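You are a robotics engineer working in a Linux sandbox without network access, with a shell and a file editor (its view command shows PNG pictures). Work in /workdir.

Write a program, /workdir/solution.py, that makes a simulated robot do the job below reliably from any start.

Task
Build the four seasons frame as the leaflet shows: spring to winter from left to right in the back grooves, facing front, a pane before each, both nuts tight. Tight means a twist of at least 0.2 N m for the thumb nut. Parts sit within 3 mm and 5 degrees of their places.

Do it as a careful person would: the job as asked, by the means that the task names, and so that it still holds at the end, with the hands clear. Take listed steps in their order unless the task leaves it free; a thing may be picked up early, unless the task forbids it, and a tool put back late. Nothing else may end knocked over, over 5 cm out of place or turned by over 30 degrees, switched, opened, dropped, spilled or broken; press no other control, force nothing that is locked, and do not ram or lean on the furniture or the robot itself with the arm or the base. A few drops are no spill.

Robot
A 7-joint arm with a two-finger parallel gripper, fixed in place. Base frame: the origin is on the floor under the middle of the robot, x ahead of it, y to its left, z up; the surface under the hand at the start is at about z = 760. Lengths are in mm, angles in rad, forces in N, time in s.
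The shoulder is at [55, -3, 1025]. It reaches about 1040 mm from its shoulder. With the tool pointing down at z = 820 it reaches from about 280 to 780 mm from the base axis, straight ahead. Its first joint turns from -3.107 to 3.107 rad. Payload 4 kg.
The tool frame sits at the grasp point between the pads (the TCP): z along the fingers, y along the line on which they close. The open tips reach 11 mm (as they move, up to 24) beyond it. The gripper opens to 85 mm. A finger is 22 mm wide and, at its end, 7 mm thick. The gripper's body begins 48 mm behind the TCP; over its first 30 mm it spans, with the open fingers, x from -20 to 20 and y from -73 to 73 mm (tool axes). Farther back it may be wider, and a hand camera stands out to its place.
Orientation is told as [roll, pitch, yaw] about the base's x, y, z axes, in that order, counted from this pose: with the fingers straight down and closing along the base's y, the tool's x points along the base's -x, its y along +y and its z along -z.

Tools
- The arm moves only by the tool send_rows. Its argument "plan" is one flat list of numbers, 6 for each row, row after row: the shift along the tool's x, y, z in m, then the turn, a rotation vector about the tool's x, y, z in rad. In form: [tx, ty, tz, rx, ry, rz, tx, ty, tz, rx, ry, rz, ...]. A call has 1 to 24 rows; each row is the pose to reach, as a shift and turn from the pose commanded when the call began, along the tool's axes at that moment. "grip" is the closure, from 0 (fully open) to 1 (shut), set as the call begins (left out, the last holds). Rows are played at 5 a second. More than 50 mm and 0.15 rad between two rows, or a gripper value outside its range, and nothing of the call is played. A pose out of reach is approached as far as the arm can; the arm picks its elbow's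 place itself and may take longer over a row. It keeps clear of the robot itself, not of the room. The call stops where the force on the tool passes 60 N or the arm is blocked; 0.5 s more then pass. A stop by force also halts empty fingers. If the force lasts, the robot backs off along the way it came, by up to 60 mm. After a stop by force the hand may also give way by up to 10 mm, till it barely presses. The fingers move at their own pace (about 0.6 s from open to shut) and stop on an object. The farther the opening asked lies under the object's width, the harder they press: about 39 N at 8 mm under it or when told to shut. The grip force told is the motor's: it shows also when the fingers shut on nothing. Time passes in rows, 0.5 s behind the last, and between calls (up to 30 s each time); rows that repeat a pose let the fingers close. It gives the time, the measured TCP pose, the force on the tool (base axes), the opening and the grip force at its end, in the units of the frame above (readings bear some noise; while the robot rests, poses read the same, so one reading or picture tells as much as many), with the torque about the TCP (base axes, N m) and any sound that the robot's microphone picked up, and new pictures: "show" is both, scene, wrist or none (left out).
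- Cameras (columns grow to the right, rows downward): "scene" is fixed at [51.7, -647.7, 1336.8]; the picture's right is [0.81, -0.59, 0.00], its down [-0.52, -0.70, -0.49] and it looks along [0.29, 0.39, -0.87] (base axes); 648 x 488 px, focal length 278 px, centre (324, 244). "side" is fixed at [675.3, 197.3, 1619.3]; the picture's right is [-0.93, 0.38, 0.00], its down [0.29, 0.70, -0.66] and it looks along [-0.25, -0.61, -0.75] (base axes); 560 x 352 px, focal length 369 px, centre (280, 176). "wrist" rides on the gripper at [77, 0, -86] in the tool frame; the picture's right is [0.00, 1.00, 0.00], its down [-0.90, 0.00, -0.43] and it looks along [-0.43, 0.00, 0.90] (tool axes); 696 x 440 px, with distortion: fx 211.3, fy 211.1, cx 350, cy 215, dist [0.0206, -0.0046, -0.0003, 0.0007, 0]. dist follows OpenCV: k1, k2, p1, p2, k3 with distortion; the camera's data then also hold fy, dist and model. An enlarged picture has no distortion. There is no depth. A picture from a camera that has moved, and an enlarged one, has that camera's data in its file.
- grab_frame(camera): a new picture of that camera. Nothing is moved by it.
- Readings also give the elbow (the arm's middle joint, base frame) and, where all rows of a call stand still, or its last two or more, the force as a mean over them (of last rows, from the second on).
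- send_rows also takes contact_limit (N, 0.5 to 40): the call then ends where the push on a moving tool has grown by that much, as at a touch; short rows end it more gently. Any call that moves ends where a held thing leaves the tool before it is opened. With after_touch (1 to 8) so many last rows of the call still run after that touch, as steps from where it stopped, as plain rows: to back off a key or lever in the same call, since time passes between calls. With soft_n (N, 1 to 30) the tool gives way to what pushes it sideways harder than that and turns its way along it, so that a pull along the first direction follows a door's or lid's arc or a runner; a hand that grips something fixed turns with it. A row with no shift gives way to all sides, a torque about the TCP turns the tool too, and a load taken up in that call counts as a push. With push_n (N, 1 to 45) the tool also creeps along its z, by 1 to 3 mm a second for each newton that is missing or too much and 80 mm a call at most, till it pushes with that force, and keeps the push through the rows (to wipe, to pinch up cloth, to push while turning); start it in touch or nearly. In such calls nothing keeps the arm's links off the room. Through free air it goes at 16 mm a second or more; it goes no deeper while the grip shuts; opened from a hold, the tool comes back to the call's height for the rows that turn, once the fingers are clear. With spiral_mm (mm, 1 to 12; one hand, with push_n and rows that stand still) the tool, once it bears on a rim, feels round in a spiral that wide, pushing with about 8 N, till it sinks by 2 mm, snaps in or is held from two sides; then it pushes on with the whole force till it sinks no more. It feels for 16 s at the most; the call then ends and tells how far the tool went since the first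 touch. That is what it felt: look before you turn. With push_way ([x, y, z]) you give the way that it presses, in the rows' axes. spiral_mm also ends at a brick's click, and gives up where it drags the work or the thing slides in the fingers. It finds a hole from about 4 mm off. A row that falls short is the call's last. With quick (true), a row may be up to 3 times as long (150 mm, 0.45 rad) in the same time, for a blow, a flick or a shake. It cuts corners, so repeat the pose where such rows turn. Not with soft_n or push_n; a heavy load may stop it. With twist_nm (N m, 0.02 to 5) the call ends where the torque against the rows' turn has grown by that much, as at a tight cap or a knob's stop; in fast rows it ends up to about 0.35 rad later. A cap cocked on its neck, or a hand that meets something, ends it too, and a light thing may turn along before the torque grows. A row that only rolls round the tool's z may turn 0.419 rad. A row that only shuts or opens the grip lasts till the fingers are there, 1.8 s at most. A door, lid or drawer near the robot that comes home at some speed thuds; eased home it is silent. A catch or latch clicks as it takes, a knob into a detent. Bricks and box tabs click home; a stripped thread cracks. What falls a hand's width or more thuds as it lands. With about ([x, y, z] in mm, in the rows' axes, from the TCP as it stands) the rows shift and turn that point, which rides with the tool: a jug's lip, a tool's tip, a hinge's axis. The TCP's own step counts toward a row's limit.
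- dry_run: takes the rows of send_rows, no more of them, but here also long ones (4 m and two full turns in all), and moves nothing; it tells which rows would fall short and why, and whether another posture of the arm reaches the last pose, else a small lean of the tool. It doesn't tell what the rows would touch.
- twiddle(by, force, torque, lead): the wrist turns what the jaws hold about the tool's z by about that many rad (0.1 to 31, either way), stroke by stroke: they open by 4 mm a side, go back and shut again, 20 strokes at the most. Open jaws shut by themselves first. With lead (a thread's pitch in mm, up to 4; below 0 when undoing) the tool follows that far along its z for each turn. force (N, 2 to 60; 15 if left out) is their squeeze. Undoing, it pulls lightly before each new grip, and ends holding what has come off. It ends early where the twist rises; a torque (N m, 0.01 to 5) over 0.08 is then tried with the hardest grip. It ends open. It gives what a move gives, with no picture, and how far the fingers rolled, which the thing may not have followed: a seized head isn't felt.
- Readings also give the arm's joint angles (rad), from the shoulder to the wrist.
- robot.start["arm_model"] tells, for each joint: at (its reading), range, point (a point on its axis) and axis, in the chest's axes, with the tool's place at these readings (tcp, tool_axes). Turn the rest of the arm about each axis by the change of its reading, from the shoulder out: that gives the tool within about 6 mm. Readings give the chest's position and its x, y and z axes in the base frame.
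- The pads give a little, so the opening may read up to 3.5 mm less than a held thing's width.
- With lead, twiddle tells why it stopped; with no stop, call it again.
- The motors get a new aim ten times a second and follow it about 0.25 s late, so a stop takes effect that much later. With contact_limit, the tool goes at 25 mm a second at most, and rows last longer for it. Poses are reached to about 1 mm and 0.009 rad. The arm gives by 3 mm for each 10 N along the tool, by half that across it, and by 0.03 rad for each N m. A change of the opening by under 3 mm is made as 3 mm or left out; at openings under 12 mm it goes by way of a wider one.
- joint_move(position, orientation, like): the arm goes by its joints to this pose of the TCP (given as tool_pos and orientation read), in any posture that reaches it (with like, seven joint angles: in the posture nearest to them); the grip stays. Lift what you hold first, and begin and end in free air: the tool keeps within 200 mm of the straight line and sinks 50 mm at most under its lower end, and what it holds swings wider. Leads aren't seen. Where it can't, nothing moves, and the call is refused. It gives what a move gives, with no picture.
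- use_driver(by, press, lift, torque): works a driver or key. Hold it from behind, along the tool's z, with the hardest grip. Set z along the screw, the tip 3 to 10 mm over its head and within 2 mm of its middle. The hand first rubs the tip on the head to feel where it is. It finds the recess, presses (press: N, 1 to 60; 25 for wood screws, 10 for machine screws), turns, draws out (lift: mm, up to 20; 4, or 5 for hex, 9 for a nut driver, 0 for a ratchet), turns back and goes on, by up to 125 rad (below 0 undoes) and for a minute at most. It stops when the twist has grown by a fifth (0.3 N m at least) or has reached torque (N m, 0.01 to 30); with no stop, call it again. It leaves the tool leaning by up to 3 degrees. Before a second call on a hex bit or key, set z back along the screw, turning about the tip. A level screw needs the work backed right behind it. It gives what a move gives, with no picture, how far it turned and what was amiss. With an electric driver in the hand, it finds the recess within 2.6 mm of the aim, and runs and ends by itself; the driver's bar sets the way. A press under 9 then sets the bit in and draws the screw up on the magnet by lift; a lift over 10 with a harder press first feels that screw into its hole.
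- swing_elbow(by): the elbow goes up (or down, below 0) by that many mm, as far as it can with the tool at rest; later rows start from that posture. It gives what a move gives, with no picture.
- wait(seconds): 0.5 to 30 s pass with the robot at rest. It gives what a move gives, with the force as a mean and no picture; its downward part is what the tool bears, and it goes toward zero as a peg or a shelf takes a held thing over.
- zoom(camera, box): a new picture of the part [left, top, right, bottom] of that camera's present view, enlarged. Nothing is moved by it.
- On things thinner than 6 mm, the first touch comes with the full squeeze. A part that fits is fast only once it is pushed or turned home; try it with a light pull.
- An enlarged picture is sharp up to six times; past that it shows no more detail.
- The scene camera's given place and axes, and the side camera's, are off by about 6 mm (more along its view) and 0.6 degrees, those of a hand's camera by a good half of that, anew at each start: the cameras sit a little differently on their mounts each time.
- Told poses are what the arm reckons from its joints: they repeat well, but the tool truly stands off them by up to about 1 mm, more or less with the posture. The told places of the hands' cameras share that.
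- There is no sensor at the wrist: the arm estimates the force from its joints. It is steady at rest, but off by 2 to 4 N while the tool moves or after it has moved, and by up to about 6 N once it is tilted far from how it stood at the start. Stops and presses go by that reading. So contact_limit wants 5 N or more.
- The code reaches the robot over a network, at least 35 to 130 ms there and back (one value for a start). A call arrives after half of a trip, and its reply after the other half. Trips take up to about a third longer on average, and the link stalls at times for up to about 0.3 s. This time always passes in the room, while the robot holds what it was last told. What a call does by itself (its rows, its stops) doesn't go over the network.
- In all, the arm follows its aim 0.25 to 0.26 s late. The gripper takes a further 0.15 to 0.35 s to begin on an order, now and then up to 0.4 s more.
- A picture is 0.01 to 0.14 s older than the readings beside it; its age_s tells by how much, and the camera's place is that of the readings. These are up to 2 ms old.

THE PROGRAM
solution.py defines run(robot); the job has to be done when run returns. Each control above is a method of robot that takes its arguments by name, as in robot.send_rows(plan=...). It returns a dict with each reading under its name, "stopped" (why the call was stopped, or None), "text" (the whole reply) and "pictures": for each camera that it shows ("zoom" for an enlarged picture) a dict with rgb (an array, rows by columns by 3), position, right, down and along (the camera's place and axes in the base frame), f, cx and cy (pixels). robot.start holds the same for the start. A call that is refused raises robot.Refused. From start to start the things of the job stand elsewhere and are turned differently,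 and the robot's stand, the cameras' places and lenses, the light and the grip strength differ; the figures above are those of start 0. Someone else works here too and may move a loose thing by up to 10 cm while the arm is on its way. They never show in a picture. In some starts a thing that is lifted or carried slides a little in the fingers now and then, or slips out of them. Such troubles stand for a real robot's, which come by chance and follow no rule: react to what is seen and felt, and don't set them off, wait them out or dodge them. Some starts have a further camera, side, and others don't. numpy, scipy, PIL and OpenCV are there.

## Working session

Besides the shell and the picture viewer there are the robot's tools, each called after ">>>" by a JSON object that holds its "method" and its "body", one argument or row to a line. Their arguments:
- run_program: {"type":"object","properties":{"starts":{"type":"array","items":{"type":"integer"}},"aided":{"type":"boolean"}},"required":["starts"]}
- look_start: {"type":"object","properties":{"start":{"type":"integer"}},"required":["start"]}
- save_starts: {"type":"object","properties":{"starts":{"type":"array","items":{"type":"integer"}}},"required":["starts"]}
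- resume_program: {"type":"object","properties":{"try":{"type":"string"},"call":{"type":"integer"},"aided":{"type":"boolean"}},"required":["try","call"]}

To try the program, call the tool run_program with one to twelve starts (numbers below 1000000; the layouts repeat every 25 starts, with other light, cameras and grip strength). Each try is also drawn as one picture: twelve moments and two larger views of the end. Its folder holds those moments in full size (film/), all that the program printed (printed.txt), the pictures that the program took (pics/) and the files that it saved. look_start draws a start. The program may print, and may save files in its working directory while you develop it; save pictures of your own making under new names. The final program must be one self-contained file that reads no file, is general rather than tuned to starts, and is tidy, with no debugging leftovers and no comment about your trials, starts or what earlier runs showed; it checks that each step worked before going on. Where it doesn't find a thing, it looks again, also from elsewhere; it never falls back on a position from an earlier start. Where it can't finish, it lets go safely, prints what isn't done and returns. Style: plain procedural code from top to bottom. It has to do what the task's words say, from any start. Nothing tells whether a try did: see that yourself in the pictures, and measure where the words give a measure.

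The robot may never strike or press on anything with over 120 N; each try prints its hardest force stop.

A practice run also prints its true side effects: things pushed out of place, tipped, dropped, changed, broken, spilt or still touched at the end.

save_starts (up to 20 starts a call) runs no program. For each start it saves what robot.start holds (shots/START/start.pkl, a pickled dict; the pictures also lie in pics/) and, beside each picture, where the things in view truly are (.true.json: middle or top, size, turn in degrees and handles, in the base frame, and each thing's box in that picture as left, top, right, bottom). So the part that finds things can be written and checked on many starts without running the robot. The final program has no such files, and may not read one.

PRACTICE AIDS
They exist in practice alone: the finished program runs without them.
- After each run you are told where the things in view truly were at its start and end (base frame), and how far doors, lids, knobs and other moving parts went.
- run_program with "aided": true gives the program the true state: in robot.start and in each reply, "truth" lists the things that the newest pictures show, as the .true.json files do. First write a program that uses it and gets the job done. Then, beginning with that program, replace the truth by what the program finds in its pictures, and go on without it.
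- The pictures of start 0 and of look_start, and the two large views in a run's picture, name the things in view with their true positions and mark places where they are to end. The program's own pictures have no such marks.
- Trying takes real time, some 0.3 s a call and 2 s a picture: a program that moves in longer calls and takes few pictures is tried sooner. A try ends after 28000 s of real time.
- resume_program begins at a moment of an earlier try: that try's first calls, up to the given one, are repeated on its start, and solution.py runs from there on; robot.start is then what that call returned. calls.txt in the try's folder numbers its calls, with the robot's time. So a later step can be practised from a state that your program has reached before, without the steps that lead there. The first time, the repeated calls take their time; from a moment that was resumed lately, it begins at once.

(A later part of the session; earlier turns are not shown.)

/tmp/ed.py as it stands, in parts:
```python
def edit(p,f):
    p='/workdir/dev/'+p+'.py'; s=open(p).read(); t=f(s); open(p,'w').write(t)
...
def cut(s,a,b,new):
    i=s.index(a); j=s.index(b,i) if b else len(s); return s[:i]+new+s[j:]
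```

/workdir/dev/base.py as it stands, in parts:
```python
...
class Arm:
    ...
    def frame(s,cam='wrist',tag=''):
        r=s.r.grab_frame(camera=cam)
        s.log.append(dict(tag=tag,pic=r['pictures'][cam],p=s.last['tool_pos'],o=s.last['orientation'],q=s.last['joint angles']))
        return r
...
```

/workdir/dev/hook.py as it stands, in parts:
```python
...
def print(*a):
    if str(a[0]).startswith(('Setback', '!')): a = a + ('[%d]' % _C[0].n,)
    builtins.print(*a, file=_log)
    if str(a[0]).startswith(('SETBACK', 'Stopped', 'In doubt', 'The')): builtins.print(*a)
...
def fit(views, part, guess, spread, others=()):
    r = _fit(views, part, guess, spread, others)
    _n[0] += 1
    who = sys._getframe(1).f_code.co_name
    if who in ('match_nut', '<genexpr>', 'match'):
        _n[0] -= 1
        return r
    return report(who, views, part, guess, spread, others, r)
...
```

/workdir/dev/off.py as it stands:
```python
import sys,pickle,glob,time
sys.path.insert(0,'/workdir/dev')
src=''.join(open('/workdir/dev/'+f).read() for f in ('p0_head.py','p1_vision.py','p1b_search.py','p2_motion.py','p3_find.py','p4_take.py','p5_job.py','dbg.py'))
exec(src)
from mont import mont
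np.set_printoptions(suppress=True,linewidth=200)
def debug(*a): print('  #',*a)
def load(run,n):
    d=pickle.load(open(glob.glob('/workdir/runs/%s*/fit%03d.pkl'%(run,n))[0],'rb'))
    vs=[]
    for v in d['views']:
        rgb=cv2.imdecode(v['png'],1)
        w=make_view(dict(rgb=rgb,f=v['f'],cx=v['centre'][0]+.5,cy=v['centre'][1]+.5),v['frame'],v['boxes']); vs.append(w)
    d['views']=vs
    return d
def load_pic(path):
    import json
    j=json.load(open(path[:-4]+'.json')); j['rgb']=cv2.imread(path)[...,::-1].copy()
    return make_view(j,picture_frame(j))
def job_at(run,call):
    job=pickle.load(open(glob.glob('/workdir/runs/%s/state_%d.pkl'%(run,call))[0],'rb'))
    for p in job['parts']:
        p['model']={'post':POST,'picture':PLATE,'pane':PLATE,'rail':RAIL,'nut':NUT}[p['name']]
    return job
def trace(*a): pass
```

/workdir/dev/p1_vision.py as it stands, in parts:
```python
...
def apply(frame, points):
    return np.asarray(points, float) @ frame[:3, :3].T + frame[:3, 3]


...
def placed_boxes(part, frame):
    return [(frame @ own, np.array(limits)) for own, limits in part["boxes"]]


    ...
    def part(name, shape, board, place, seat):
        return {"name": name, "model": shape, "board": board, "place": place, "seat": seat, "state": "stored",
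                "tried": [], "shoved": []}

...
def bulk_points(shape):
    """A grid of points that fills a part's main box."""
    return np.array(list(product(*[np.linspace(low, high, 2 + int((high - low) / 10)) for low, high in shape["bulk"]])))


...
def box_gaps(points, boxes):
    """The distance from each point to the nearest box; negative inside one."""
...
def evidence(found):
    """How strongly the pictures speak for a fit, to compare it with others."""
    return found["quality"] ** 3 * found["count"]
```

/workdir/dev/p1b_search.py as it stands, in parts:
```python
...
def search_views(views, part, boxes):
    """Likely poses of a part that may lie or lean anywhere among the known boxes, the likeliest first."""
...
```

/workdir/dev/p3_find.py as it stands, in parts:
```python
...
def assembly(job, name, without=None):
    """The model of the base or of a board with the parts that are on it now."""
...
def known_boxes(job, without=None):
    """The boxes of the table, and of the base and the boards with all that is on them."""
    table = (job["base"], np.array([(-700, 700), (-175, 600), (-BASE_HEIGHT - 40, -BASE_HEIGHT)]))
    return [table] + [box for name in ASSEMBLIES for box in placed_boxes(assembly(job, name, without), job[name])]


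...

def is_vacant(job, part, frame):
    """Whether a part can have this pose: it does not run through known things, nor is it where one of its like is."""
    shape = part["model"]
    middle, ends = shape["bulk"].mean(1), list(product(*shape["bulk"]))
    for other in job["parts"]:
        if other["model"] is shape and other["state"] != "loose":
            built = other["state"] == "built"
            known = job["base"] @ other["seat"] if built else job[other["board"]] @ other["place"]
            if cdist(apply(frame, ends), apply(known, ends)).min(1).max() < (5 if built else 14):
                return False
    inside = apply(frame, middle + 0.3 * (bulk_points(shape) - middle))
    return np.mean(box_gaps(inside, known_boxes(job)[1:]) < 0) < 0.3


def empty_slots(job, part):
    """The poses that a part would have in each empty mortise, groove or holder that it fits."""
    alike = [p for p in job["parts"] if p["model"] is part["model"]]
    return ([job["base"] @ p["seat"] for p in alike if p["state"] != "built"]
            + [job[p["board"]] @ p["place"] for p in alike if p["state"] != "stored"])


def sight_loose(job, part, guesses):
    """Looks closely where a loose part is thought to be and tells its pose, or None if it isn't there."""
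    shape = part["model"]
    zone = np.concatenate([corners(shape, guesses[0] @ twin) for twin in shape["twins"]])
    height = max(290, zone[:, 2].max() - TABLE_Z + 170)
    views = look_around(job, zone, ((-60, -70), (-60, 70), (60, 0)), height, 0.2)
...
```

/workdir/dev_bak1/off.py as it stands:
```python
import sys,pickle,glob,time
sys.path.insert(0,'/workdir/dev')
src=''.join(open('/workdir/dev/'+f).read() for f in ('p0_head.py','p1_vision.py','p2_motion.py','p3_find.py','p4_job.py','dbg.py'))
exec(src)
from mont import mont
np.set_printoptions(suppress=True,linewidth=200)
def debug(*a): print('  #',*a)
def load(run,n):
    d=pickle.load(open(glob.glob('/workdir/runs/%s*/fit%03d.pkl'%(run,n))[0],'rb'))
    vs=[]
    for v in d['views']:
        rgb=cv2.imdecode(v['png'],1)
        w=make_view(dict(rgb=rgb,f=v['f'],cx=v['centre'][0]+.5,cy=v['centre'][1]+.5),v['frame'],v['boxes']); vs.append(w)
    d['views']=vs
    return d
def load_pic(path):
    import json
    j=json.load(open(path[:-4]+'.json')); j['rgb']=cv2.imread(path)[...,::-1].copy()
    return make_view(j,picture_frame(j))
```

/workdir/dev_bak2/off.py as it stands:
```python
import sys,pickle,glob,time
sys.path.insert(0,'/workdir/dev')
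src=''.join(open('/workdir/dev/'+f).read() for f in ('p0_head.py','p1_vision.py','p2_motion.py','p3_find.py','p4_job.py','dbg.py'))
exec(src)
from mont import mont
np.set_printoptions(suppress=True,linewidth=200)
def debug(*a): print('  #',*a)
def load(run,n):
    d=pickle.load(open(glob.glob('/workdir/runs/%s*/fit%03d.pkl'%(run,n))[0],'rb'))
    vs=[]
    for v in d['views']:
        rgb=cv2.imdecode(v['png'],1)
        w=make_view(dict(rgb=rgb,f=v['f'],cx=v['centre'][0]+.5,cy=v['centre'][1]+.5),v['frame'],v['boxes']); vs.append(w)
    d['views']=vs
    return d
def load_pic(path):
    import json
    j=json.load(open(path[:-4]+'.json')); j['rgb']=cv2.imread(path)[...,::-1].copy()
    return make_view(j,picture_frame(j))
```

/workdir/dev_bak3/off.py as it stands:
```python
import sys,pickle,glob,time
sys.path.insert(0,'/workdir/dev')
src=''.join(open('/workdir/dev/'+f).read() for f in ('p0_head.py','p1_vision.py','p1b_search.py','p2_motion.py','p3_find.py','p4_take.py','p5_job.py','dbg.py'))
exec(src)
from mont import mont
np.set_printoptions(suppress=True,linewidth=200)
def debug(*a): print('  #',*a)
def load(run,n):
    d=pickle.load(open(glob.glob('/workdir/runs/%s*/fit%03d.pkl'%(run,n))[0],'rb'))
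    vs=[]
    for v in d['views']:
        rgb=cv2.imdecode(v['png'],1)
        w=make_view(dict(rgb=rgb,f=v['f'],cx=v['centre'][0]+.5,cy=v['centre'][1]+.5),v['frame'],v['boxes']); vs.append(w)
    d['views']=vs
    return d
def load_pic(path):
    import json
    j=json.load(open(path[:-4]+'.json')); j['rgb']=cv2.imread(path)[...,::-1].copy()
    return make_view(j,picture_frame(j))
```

View /tmp/a.png

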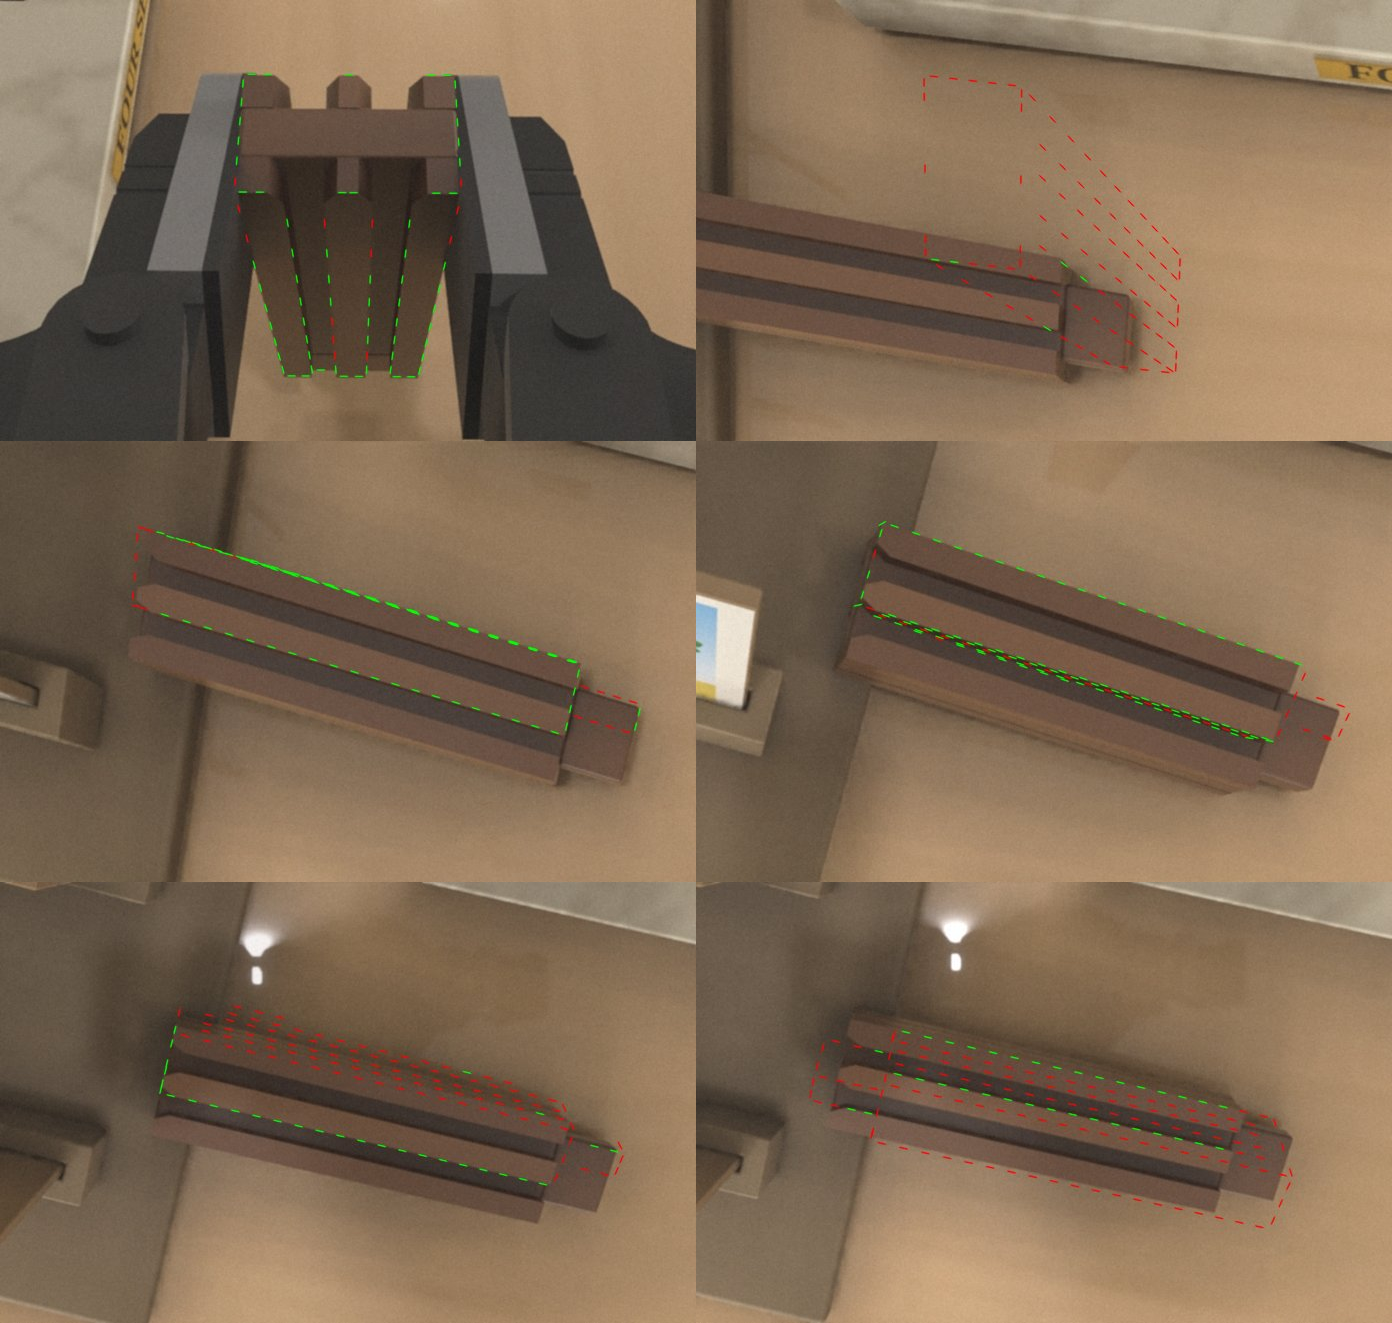

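View /tmp/b.png

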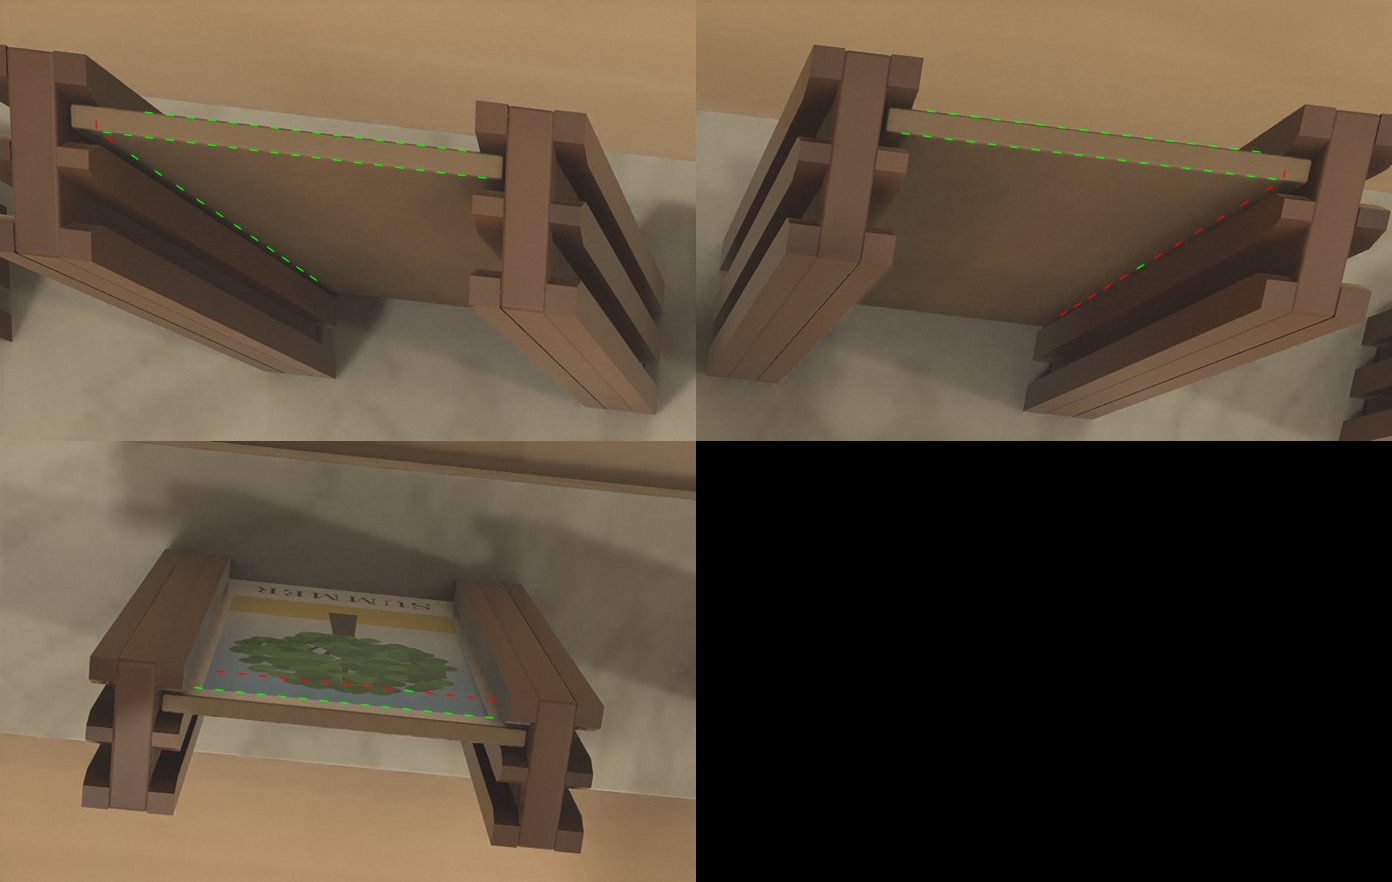

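```bash
cd /workdir
sed -n 1,215p dev/p1_vision.py
```

```text
# ---------------------------------------------------------------- geometry

def rot(vector):
    return Rotation.from_rotvec(vector).as_matrix()


def rot_z(angle):
    return rot([0.0, 0.0, angle])


def pose(position=(0, 0, 0), axes=np.eye(3)):
    """A 4 x 4 pose from a position and a matrix whose columns are the axes."""
    matrix = np.eye(4)
    matrix[:3, :3] = axes
    matrix[:3, 3] = position
    return matrix


def shifted(frame, step):
    """The frame after a shift and a turn (six numbers) along its own axes."""
    return frame @ pose(step[:3], rot(step[3:]))


def apply(frame, points):
    return np.asarray(points, float) @ frame[:3, :3].T + frame[:3, 3]


def difference(start, end):
    """The shift and turn, along the axes of start, that lead to end."""
    step = inv(start) @ end
    return np.r_[step[:3, 3], Rotation.from_matrix(step[:3, :3]).as_rotvec()]


def heading(frame):
    return np.arctan2(frame[1, 0], frame[0, 0])


def lean(frame):
    return np.arccos(np.clip(frame[2, 2], -1, 1))


def turned_round(frame):
    return frame @ pose(axes=rot_z(np.pi))


def levelled(frame, height):
    return pose((*frame[:2, 3], height), rot_z(heading(frame)))


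QUARTER_TURN = pose(axes=rot_z(np.pi / 2))


# ---------------------------------------------------------------- part models
# A model holds the edges that show in pictures and the boxes that hide things.

def outline(corners):
    return [(corners[i - 1], corners[i]) for i in range(len(corners))]


def rectangle(x0, x1, y0, y1, z):
    return outline([(x0, y0, z), (x1, y0, z), (x1, y1, z), (x0, y1, z)])


def circle(x, y, z, radius, sides=16):
    angles = np.arange(sides) * 2 * np.pi / sides
    return outline([(x + radius * np.cos(a), y + radius * np.sin(a), z) for a in angles])


def uprights(xs, ys, z0, z1):
    return [((x, y, z0), (x, y, z1)) for x in xs for y in ys]


def box_edges(x0, x1, y0, y1, z0, z1):
    return (rectangle(x0, x1, y0, y1, z0) + rectangle(x0, x1, y0, y1, z1)
            + uprights((x0, x1), (y0, y1), z0, z1))


def model(edges, boxes):
    return {"edges": np.array(edges, float).reshape(-1, 2, 3),
            "boxes": [(np.eye(4), np.array(b, float).reshape(3, 2)) for b in boxes]}


def placed_boxes(part, frame):
    return [(frame @ own, np.array(limits)) for own, limits in part["boxes"]]


def combined(*placed):
    """One model from several (model, pose) pairs."""
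    return {"edges": np.concatenate([apply(f, m["edges"]) for m, f in placed]),
            "boxes": [b for m, f in placed for b in placed_boxes(m, f)]}


def ribs(core, tip, z0, z1):
    """Edges and boxes of the three ribs that form the two grooves on a post's side."""
    edges = uprights([tip], (-12, 12), z0, z1) + uprights([tip], (-6.9, -2.7, 2.7, 6.9), z0, z1 - 4)
    boxes = []
    for y0, y1, top0, top1 in ((-12, -6.9, -12, -8.4), (-2.7, 2.7, -1.2, 1.2), (6.9, 12, 8.4, 12)):
        edges += [((tip, y0, z0), (tip, y1, z0)), ((tip, top0, z1), (tip, top1, z1))]
        boxes.append((min(core, tip), max(core, tip), y0, y1, z0, z1 - 1))
    return edges, boxes


def with_grips(shape, bulk, *grips):
    """Adds what is needed to find and handle a loose part.

    bulk is its main box, and its twins are the half turns that leave that box where it is. Each grip tells an axis
    to close along, the width there, points to grip at, and how far at least the fingertips have to pass them.
    """
    limits = np.array(bulk, float).reshape(3, 2)
    middle = pose(limits.mean(1))
    twins = [middle @ np.diag([x, y, x * y, 1]) @ inv(middle) for x, y in ((1, 1), (-1, -1), (1, -1), (-1, 1))]
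    return dict(shape, bulk=limits, twins=twins, grips=grips)


def post_model():
    """Origin: the middle of the tenon's end; z up the post and y through its two grooved sides."""
    edges = rectangle(-3, 3, -8, 8, 0) + uprights((-3, 3), (-8, 8), 0, TENON)
    boxes = [(-3, 3, -8, 8, 0, TENON), (-3, 3, -12, 12, TENON, POST_LENGTH)]
    for side in (-1, 1):
        more_edges, more_boxes = ribs(3 * side, 7 * side, TENON, POST_LENGTH)
        edges += more_edges + [((-7, 12 * side, z), (7, 12 * side, z)) for z in (TENON, POST_LENGTH)]
        boxes += more_boxes
    points = [(0, 0, z) for z in (36, 58, 74, 88)]
    return with_grips(combined((model(edges, boxes), QUARTER_TURN)), (-12, 12, -7, 7, TENON, POST_LENGTH),
                      (0, 24, points, -2), (1, 14, points, -2))


def base_model():
    """Origin: the middle of the top face; x to the right and y to the back."""
    edges = rectangle(-144.9, 144.9, -BASE_HALF_WIDTH, BASE_HALF_WIDTH, 0)
    boxes = [(-145, 145, -BASE_HALF_WIDTH, BASE_HALF_WIDTH, -20, 0)]
    for x in MORTISES:
        edges += rectangle(x - 3.4, x + 3.4, -8.4, 8.4, 0)
    for side in (-1, 1):
        tip, core, back = (side * (2 * PITCH + d) for d in (-7, -3, 9))
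        more_edges, more_boxes = ribs(core, tip, 0, POST_TOP)
        edges += more_edges + uprights([back], (-12, 12), 0, POST_TOP)
        for z in (0, POST_TOP):
            edges += [((tip, y, z), (back, y, z)) for y in (-12, 12)] + [((back, -12, z), (back, 12, z))]
        stud = side * STUD_X
        boxes += more_boxes + [(min(core, back), max(core, back), -12, 12, 0, POST_TOP),
                               (stud - 3.5, stud + 3.5, -3.5, 3.5, POST_TOP, STUD_TOP)]
    return model(edges, boxes)


def plate_model():
    """A picture or a pane. Origin: the middle of its lower edge; a picture faces along -y."""
    size = (-PLATE_WIDTH / 2, PLATE_WIDTH / 2, -1.5, 1.5, 0, PLATE_HEIGHT)
    return with_grips(model(box_edges(*size), [size]), size,
                      (0, PLATE_WIDTH, [(0, 0, z) for z in (14, 28, 43, 58, 72)], 1.5),
                      (1, 3, [(x, 0, z) for x in (-14, 0, 14) for z in (14, 72)], 0))


def rail_model():
    """Origin: the middle of its underside."""
    size = (-RAIL_LENGTH / 2, RAIL_LENGTH / 2, -RAIL_WIDTH / 2, RAIL_WIDTH / 2, 0, RAIL_HEIGHT)
    holes = [e for x in (-STUD_X, STUD_X) for z in (0, RAIL_HEIGHT) for e in circle(x, 0, z, 4.0, 12)]
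    points = [(x, 0, RAIL_HEIGHT / 2) for x in range(-90, 91, 30)]
    return with_grips(model(box_edges(*size) + holes, [size]), size,
                      (1, RAIL_WIDTH, points, 3.5), (2, RAIL_HEIGHT, points, 0))


def nut_model():
    """Origin: the middle of its top face."""
    edges = [edge for z, radius, sides in ((0, 3.9, 12), (0, NUT_RADIUS + 0.1, 24), (-WHEEL_HEIGHT, NUT_RADIUS + 0.1, 24),
                                           (-NUT_HEIGHT, 7, 12), (-NUT_HEIGHT, 3.9, 12))
             for edge in circle(0, 0, z, radius, sides)]
    strip = model([], [(-0.96 * NUT_RADIUS, 0.96 * NUT_RADIUS, -3.3, 3.3, -WHEEL_HEIGHT, 0)])
    shape = combined((model(edges, []), np.eye(4)), *[(strip, pose(axes=rot_z(k * np.pi / 6))) for k in range(6)])
    return with_grips(shape, (-10, 10, -10, 10, -WHEEL_HEIGHT, 0))


def post_board_model():
    """Origin: the middle of its top face."""
    sockets = [(-63, -47, y - 13, y + 13, 0, 16) for y in (-30, 38, 106)]
    rests = [(31, 79, y - 5, y + 5, 0, 8) for y in (-90, 90)]
    return model(rectangle(-100, 100, -150, 150, 0), sockets + rests + [(-100, 100, -150, 150, -BOARD_HEIGHT, 0)])


def plate_board_model():
    """Origin: the middle of its top face."""
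    holders = [(x - 33.7, x + 33.7, y - 7, y + 7, 0, HOLDER_HEIGHT) for x in (-48, 48) for y in (-100, -34, 32, 98)]
    return model(rectangle(-100, 100, -140, 140, 0) + [e for h in holders for e in rectangle(*h[:4], HOLDER_HEIGHT)],
                 holders + [(-100, 100, -140, 140, -BOARD_HEIGHT, 0)])


BASE, POST, PLATE, RAIL, NUT = base_model(), post_model(), plate_model(), rail_model(), nut_model()
ASSEMBLIES = {"base": BASE, "post board": post_board_model(), "plate board": plate_board_model()}


def kit_parts():
    """The loose parts in the leaflet's order, each with its place on its board and its seat in the frame."""
    def part(name, shape, board, place, seat):
        return {"name": name, "model": shape, "board": board, "place": place, "seat": seat, "state": "stored",
                "tried": [], "shoved": []}

    rows = (-100, -34, 32, 98)
    parts = [part("post", POST, "post board", pose((-55, y, 2)) @ QUARTER_TURN, pose((x, 0, -TENON)) @ QUARTER_TURN)
             for y, x in zip((-30, 38, 106), MORTISES)]
    parts += [part("picture", PLATE, "plate board", pose((48, y, 0)), None) for y in rows]
    parts += [part("pane", PLATE, "plate board", pose((-48, y, 0)), pose((x, -GROOVE_Y, 0)))
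              for y, x in zip(rows, BAYS[::-1])]
    parts.append(part("rail", RAIL, "post board", pose((55, 0, 8)) @ QUARTER_TURN, pose((0, 0, POST_TOP))))
    return parts + [part("nut", NUT, None, None, pose((x, 0, NUT_TOP))) for x in (STUD_X, -STUD_X)]


def bulk_points(shape):
    """A grid of points that fills a part's main box."""
    return np.array(list(product(*[np.linspace(low, high, 2 + int((high - low) / 10)) for low, high in shape["bulk"]])))


def hand_boxes(tool, width):
    """Boxes that hold the fingers and the gripper's body at this opening."""
    half = width / 2
    tip = fingertip(width) + 1.5
```

```bash
cd /workdir && sed -n 216,413p dev/p1_vision.py
```

```text
    boxes = [(-40, 40, -75, 75, -120, -52)]
    for inner, outer, depth, z0, z1 in ((0.3, 9, 12.5, tip - 41, tip), (3, 17, 12.5, tip - 41, tip - 8),
                                        (3, 30, 16, -60, tip - 30), (3, 65, 21, -60, tip - 44)):
        boxes += [(-depth, depth, half + inner, half + outer, z0, z1),
                  (-depth, depth, -half - outer, -half - inner, z0, z1)]
    return placed_boxes(model([], boxes), tool)


def hand_balls(width):
    """Balls (x, y, z, radius in the tool's frame) that fill the hand at this opening, its camera and the wrist."""
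    half, tip = width / 2, fingertip(width)
    finger = [(x, half + y, tip, 0) for x in (-11, 0, 11) for y in (0, 7)]
    finger += [(x, half + 3.6, tip - z, 3.6) for x in (-7.4, 0, 7.4) for z in (5, 12)]
    finger += [(x, half + y, tip - z, 7) for x in (-6.5, 6.5) for y, z in ((7, 21), (10, 32), (18, 42))]
    finger += [(x, y, z, 9) for x in (-6, 6) for y, z in np.linspace((half + 23, tip - 51), (60, -76), 4)]
    side = finger + [(0, half / 2 + 8, tip - 68, 20), (0, 18, -88, 25), (-39, 6, -96, 17), (-39, 6, -112, 17),
                     (58, 32, -150, 24)]
    middle = [(75, 0, -97, 22), (48, 0, -115, 16), (58, 0, -150, 24), (0, 0, -122, 43)]
    middle += [(0, 0, -z, 54) for z in range(170, 340, 40)]
    return np.r_[side, np.array(side) * (1, -1, 1, 1), middle]


def carried(frames, points):
    """Where the same points lie for each of many poses."""
    frames = np.asarray(frames)
    return points @ frames[:, :3, :3].transpose(0, 2, 1) + frames[:, None, :3, 3]


def box_gaps(points, boxes):
    """The distance from each point to the nearest box; negative inside one."""
    columns = np.ascontiguousarray(points.reshape(-1, 3).T)
    gaps = np.full(columns.shape[1], np.inf)
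    for frame, limits in boxes:
        back = pose(-limits.mean(1)) @ inv(frame)
        outside = np.abs(back[:3, :3] @ columns + back[:3, 3:]) - np.ptp(limits, axis=1)[:, None] / 2
        gaps = np.minimum(gaps, np.linalg.norm(np.maximum(outside, 0), axis=0) + np.minimum(outside.max(0), 0))
    return gaps.reshape(points.shape[:-1])


def hand_gaps(tools, width, boxes):
    """For each tool pose, the distance from each of the hand's balls to the nearest box."""
    balls = hand_balls(width)
    return box_gaps(carried(tools, balls[:, :3]), boxes) - balls[:, 3]


def fingertip(width):
    """How far the fingertips reach beyond the TCP at this opening."""
    return float(np.interp(width, (0, 15, 30, 45, 60, 72, 85), (24.3, 24.2, 23.4, 21.7, 19, 15.8, 11)))


# ---------------------------------------------------------------- fitting models to pictures

def make_view(picture, frame, boxes=()):
    """A picture ready for measuring; frame is its camera's pose (right, down, along)."""
    level = np.log(picture["rgb"].astype(np.float32) + 12)
    features = np.dstack([level.mean(2), 2 * (level[..., 0] - level[..., 1]),
                          2 * (level[..., 1] - level[..., 2])])
    return {"rgb": picture["rgb"], "features": features, "frame": frame, "f": picture["f"],
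            "centre": np.array([picture["cx"], picture["cy"]]) - 0.5, "boxes": list(boxes)}


def project(view, points):
    local = apply(inv(view["frame"]), points)
    return view["f"] * local[..., :2] / np.maximum(local[..., 2:], 1.0) + view["centre"]


def in_sight(view, points, boxes, margin=3):
    """Which points lie inside the picture with no box between them and the camera."""
    pixels = project(view, points)
    size = np.array(view["rgb"].shape[1::-1])
    seen = np.all((pixels > margin) & (pixels < size - 1 - margin), axis=-1)
    seen &= apply(inv(view["frame"]), points)[..., 2] > 20
    for frame, limits in list(boxes) + view["boxes"]:
        back = inv(frame)
        eye = apply(back, view["frame"][:3, 3])
        ray = apply(back, points) - eye + 1e-9
        near, far = (limits[:, 0] + 0.15 - eye) / ray, (limits[:, 1] - 0.15 - eye) / ray
        enter, leave = np.minimum(near, far).max(-1), np.maximum(near, far).min(-1)
        seen &= ~((enter < leave) & (enter < 1) & (leave > 0))
    return seen


def sample(image, pixels):
    """The image's values at an array of pixel positions."""
    flat = pixels.reshape(-1, 2).astype(np.float32)
    padded = np.resize(flat, (-(-len(flat) // 1024), 1024, 2))
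    values = cv2.remap(image, padded[..., 0], padded[..., 1], cv2.INTER_LINEAR,
                       borderMode=cv2.BORDER_REPLICATE)
    return values.reshape(-1, *image.shape[2:])[:len(flat)].reshape(*pixels.shape[:-1], *image.shape[2:])


def edge_pieces(view, part, frame, others, reach):
    """Cuts the visible edges into pieces and reads the picture's contrast across each."""
    edges = part["edges"]
    ends = project(view, apply(frame, edges))
    counts = np.clip(np.ceil(np.linalg.norm(ends[:, 1] - ends[:, 0], axis=1) / 22), 1, 24).astype(int)
    owner = np.repeat(np.arange(len(edges)), counts)
    middle = np.concatenate([(np.arange(n) + 0.5) / n for n in counts])
    shares = middle[:, None] + np.linspace(-0.4, 0.4, 7) / counts[owner, None]
    points = edges[owner, :1] + shares[..., None] * (edges[owner, 1:] - edges[owner, :1])
    world = apply(frame, points)
    pixels = project(view, world)
    along = pixels[:, -1] - pixels[:, 0]
    length = np.linalg.norm(along, axis=1)
    keep = in_sight(view, world[:, ::3], placed_boxes(part, frame) + list(others)).all(1) & (length > 2)
    if not keep.any():
        return None
    points, pixels, along, length = points[keep, 3], pixels[keep], along[keep], length[keep]
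    normal = np.c_[-along[:, 1], along[:, 0]] / length[:, None]
    offsets = np.arange(-reach, reach + 1)
    strips = sample(view["features"], pixels[:, :, None] + offsets[:, None] * normal[:, None, None])
    slope = gaussian_filter1d(strips.mean(1), 1.0, axis=1, order=1)
    moves = [project(view, apply(shifted(frame, step), points)) for step in np.eye(6) * 1e-3]
    jacobian = np.stack([((m - pixels[:, 3]) * normal).sum(1) * 1e3 for m in moves], axis=1)
    scale = view["f"] / apply(inv(view["frame"]) @ frame, points)[:, 2]
    return {"points": points, "pixels": pixels[:, 3], "normal": normal, "jacobian": jacobian,
            "contrast": np.linalg.norm(slope, axis=2), "scale": scale, "edge": owner[keep],
            "weight": np.clip(length / 12, 0.3, 1.0)}


def gather_pieces(views, part, frame, others, reach):
    found = [(i, edge_pieces(view, part, frame, others, reach)) for i, view in enumerate(views)]
    found = [dict(p, view=np.full(len(p["edge"]), i)) for i, p in found if p is not None]
    if not found:
        return None
    pieces = {key: np.concatenate([p[key] for p in found]) for key in found[0]}
    contrast = pieces["contrast"]
    left, right = np.roll(contrast, 1, axis=1), np.roll(contrast, -1, axis=1)
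    peak = (contrast >= left) & (contrast > right)
    peak[:, [0, -1]] = False
    excess = np.maximum(contrast - 1.5 * np.median(contrast, axis=1, keepdims=True), 0)
    pieces["strength"] = peak * excess / (excess + 0.03) * pieces["weight"][:, None]
    pieces["offset"] = (np.arange(-reach, reach + 1)
                        + peak * 0.5 * (right - left) / np.maximum(2 * contrast - left - right, 1e-6))
    return pieces


def settle(pieces, step, prior, spread, widths):
    """Pulls a pose step onto the nearest edges, within ever narrower bands (pixels)."""
    rows = np.arange(len(pieces["edge"]))
    jacobian = pieces["jacobian"]
    noise = np.maximum(0.5, 0.15 * pieces["scale"])
    for width in widths:
        band = np.maximum(width, 1.6 * noise)
        miss = pieces["offset"] - (jacobian @ step)[:, None]
        support = pieces["strength"] * np.exp(-0.5 * (miss / band[:, None]) ** 2)
        best = support.argmax(1)
        support, offset = support[rows, best], pieces["offset"][rows, best]
        weight = support / band ** 2
        information = jacobian.T @ (weight[:, None] * jacobian) + np.diag(spread ** -2.0)
        step = np.linalg.solve(information, jacobian.T @ (weight * offset) + prior / spread ** 2)
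    return step, support, offset, information


def fit(views, part, guess, spread, others=()):
    """The part's pose that matches the pictures best.

    spread tells how far the guess may be off along and about the part's axes.
    The result's quality is the share of the visible edges that the pictures show.
    """
    spread = np.maximum(np.array(spread, float), 1e-5)
    nothing = {"frame": guess, "quality": 0.0, "count": 0}
    pieces = gather_pieces(views, part, guess, others, 4)
    if pieces is None:
        return nothing
    travel = np.linalg.norm(pieces["jacobian"] * spread, axis=1)
    reach = int(np.clip(3 * np.percentile(travel, 90) + 6, 8, 150))
    pieces = gather_pieces(views, part, guess, others, reach)
    blur = max(1.0, np.median(travel) / 7)
    landscape = grey_dilation(pieces["strength"], structure=np.zeros((1, 2 * int(blur) + 1)))
    landscape = gaussian_filter1d(landscape, blur, axis=1)
    trials = np.random.default_rng(0).normal(size=(6000, 6)) * 1.2
    trials[0] = 0
    columns = np.clip(np.rint((trials * spread) @ pieces["jacobian"].T).astype(int) + reach, 0, 2 * reach)
    scores = landscape[np.arange(len(landscape)), columns].sum(1)
    best_score, best_step = -np.inf, None
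    for index in np.r_[0, np.argsort(-scores)[:24]]:
        step, support, _, _ = settle(pieces, trials[index] * spread, np.zeros(6), spread,
                                     blur * np.array([2, 1.5, 1, 0.7, 0.4, 0, 0]))
        score = support.sum() - 0.01 * len(support) * np.sum((step / spread) ** 2) / 2
        if score > best_score:
            best_score, best_step = score, step
    frame = shifted(guess, best_step)
    for _ in range(2):
        pieces = gather_pieces(views, part, frame, others, 10)
        if pieces is None:
            return nothing
        step, support, offset, information = settle(pieces, np.zeros(6), difference(frame, guess),
                                                    spread, (2, 1.5, 1, 0))
        frame = shifted(frame, step)
    return {"frame": frame, "quality": support.sum() / pieces["weight"].sum(), "count": len(support),
            "doubt": np.sqrt(np.diag(inv(information))), "support": support, "pieces": pieces,
            "matches": pieces["pixels"] + offset[:, None] * pieces["normal"]}


def evidence(found):
    """How strongly the pictures speak for a fit, to compare it with others."""
    return found["quality"] ** 3 * found["count"]
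```

```bash
cd /workdir && python3 - <<'E'
import glob,re,numpy as np
from collections import defaultdict
R=defaultdict(list)
for d in sorted(glob.glob('runs/02[67]_*')):
    last=None
    for l in open(d+'/log.txt'):
        m=re.search(r'fit(\d+) sight_loose q=(\S+) n=(\d+)',l)
        if m: last=m
        m=re.search(r"# found (\w+) \('(.*)', array\(\[(.*)\]",l)
        if m:
            e=np.abs(np.array([float(x) for x in m[3].split(',')])).max()
            R[m[1],e<2.0].append((float(last[2]),int(last[3]),d[-12:-9]+d[-3:],last[1],e))
for k in sorted(R):
    q=np.array([r[0] for r in R[k]])
    print(k,len(q),np.percentile(q,[0,5,25,50,75,100]).round(2))
    if not k[1]: print('   ',R[k][:14])
    else: print('   ',sorted(R[k])[:5])
E
```

```text
('pane', np.False_) 5 [0.51 0.51 0.53 0.62 0.63 0.68]
    [(0.51, 136, '027114', '289', np.float64(2.0)), (0.62, 151, '027114', '294', np.float64(4.3)), (0.53, 257, '027231', '343', np.float64(2.0)), (0.63, 175, '027232', '142', np.float64(2.2)), (0.68, 122, '027237', '192', np.float64(2.1))]
('pane', np.True_) 66 [0.48 0.53 0.57 0.62 0.73 0.83]
    [(0.48, 280, '027237', '164', np.float64(0.9)), (0.52, 180, '027231', '339', np.float64(0.3)), (0.52, 188, '027114', '429', np.float64(0.7)), (0.53, 205, '027114', '461', np.float64(0.6)), (0.53, 290, '026204', '084', np.float64(1.6))]
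('picture', np.False_) 3 [0.57 0.57 0.57 0.57 0.59 0.61]
    [(0.57, 121, '027114', '239', np.float64(2.6)), (0.57, 124, '027234', '086', np.float64(2.4)), (0.61, 134, '027235', '131', np.float64(2.8))]
('picture', np.True_) 136 [0.47 0.5  0.56 0.62 0.68 0.8 ]
    [(0.47, 182, '026208', '076', np.float64(0.5)), (0.47, 200, '027237', '081', np.float64(0.5)), (0.47, 205, '027234', '065', np.float64(0.7)), (0.48, 203, '027234', '077', np.float64(0.5)), (0.48, 237, '027234', '178', np.float64(1.0))]
('post', np.False_) 13 [0.37 0.37 0.38 0.39 0.4  0.43]
    [(0.37, 320, '026223', '035', np.float64(6.6)), (0.38, 393, '027238', '131', np.float64(11.4)), (0.38, 366, '027238', '198', np.float64(12.0)), (0.38, 396, '027238', '244', np.float64(11.2)), (0.41, 131, '027238', '354', np.float64(53.0)), (0.42, 83, '027238', '467', np.float64(52.5)), (0.4, 98, '027238', '564', np.float64(52.6)), (0.39, 358, '027238', '623', np.float64(11.9)), (0.37, 356, '027238', '669', np.float64(12.3)), (0.38, 344, '027238', '707', np.float64(11.9)), (0.4, 100, '027238', '829', np.float64(52.4)), (0.39, 211, '027238', '938', np.float64(67.3)), (0.43, 84, '027238', '1061', np.float64(55.3))]
('post', np.True_) 41 [0.42 0.46 0.53 0.59 0.65 0.73]
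    [(0.42, 410, '027231', '147', np.float64(0.6)), (0.45, 478, '027114', '035', np.float64(1.0)), (0.46, 306, '027237', '045', np.float64(0.2)), (0.46, 480, '027114', '141', np.float64(0.5)), (0.48, 294, '027114', '129', np.float64(0.4))]
('rail', np.False_) 3 [0.37 0.37 0.38 0.38 0.44 0.5 ]
    [(0.38, 229, '027231', '413', np.float64(2.0)), (0.37, 243, '027231', '419', np.float64(2.1)), (0.5, 279, '027236', '164', np.float64(2.8))]
('rail', np.True_) 23 [0.38 0.4  0.43 0.45 0.52 0.63]
    [(0.38, 282, '027231', '391', np.float64(1.0)), (0.4, 202, '026220', '085', np.float64(0.6)), (0.4, 252, '026228', '139', np.float64(0.9)), (0.41, 276, '026218', '166', np.float64(1.1)), (0.42, 205, '027233', '259', np.float64(0.3))]
```

```bash
cd /workdir && cp -r dev dev_bak6 && cat > /tmp/e.py <<'E'
exec(open('/workdir/dev/ed.py').read())
def f(s):
    s=cut(s,'def is_vacant','def empty_slots','''def is_vacant(job, part, frame):
    """Whether a part can have this pose: it does not run through known things, nor is it where one of its like is."""
    shape = part["model"]
    middle, ends = shape["bulk"].mean(1), list(product(*shape["bulk"]))

    def distance(other, axes):
        return cdist(apply(frame, ends)[:, :axes], apply(other, ends)[:, :axes]).min(1).max()

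    if all(distance(slot, 2) > 2.5 for slot in empty_slots(job, part)):
        for other in job["parts"]:
            if other["model"] is shape and other["state"] != "loose":
                known = job["base"] @ other["seat"] if other["state"] == "built" else job[other["board"]] @ other["place"]
                if distance(known, 3) < 14:
                    return False
    inside = apply(frame, middle + 0.3 * (bulk_points(shape) - middle))
    return np.mean(box_gaps(inside, known_boxes(job)[1:]) < 0) < 0.3


def credit(job, shape, found):
    """The evidence for a loose part's fit, which dwindles as the part would sink into the table or the frame."""
    solids = known_boxes(job)[:1] + placed_boxes(assembly(job, "base"), job["base"])
    gap = box_gaps(apply(found["frame"], bulk_points(shape)), solids).min()
    return evidence(found) * np.exp(min(gap + 1.5, 0) / 2)


''')
    return s
edit('p3_find',f)
E
python3 /tmp/e.py; cat dev/ed.py; cat > dev/t14.py <<'E'
# search on recorded wide views of run/fit
exec(open('/workdir/dev/off.py').read())
run,call,n=sys.argv[1],int(sys.argv[2]),int(sys.argv[3])
job=job_at(run,call); part=job['part']; shape=part['model']; views=load(run,n)['views']; boxes=known_boxes(job)
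t=time.time(); G=search_views(views,shape,boxes); print(time.time()-t)
for g in G:
    t=time.time(); f=fit(views,shape,g,(1,1,1,.015,.015,.015),boxes)
    print(apply(f['frame'],shape['bulk'].mean(1)).round(), f['frame'][2,:3].round(2), round(f['quality'],2), f['count'], round(credit(job,shape,f),1), is_vacant(job,part,g),'%.2fs'%(time.time()-t))
E
python3 dev/t14.py 027_start238 98 102;  python3 dev/t14.py 027_start238 98 131
```

```text
def edit(p,f):
    p='/workdir/dev/'+p+'.py'; s=open(p).read(); t=f(s); open(p,'w').write(t)
def sub(s,a,b):
    assert a in s, a[:60]
    return s.replace(a,b)
def cut(s,a,b,new):
    i=s.index(a); j=s.index(b,i) if b else len(s); return s[:i]+new+s[j:]
  # 0.66 [ 477. -313.  776.]
  # 0.64 [ 478. -310.  779.]
  # 0.61 [ 471. -304.  776.]
  # 0.59 [ 472. -317.  775.]
  # 0.59 [ 466. -310.  777.]
  # 0.58 [ 475. -310.  773.]
  # 0.56 [ 466. -315.  775.]
  # 0.55 [ 472. -307.  780.]
1.0604736804962158
[ 476. -313.  776.] [-0.94  0.34 -0.01] 0.33 122 4.4 True 0.07s
[ 477. -310.  779.] [-0.94  0.32 -0.1 ] 0.33 127 4.5 True 0.07s
[ 471. -304.  776.] [-0.99 -0.05 -0.11] 0.2 114 0.9 True 0.07s
[ 472. -316.  776.] [-0.93  0.37 -0.1 ] 0.33 125 4.2 True 0.07s
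[ 465. -310.  777.] [-0.99 -0.05 -0.11] 0.24 132 1.8 True 0.07s
[ 475. -311.  774.] [-1.    0.09 -0.01] 0.23 116 1.4 True 0.07s
[ 466. -315.  777.] [-0.95  0.29 -0.1 ] 0.28 126 2.7 True 0.07s
[ 473. -309.  782.] [ 0.99 -0.13 -0.1 ] 0.22 128 1.4 True 0.07s
  # 0.41 [ 471. -306.  774.]
  # 0.4 [ 478. -312.  775.]
  # 0.39 [ 473. -308.  778.]
  # 0.38 [ 467. -309.  785.]
  # 0.38 [ 470. -304.  776.]
  # 0.38 [ 470. -311.  771.]
  # 0.37 [ 474. -309.  776.]
  # 0.37 [ 475. -309.  780.]
1.4370582103729248
[ 471. -306.  776.] [-0.99 -0.05 -0.11] 0.18 491 2.9 True 0.18s
[ 477. -312.  775.] [-0.95  0.29 -0.1 ] 0.21 427 1.8 True 0.17s
[ 473. -308.  778.] [-0.97 -0.2  -0.1 ] 0.25 515 8.3 True 0.19s
[ 467. -310.  787.] [-0.93 -0.29  0.22] 0.27 504 10.1 True 0.18s
[ 470. -304.  778.] [-0.21 -0.97 -0.1 ] 0.19 521 3.4 True 0.18s
[ 470. -311.  771.] [-0.01 -0.99  0.1 ] 0.49 485 57.7 True 0.17s
[ 475. -310.  778.] [-0.46 -0.88 -0.1 ] 0.29 524 12.5 True 0.19s
[ 472. -308.  779.] [-0.93 -0.36  0.11] 0.18 512 2.8 True 0.18s
```

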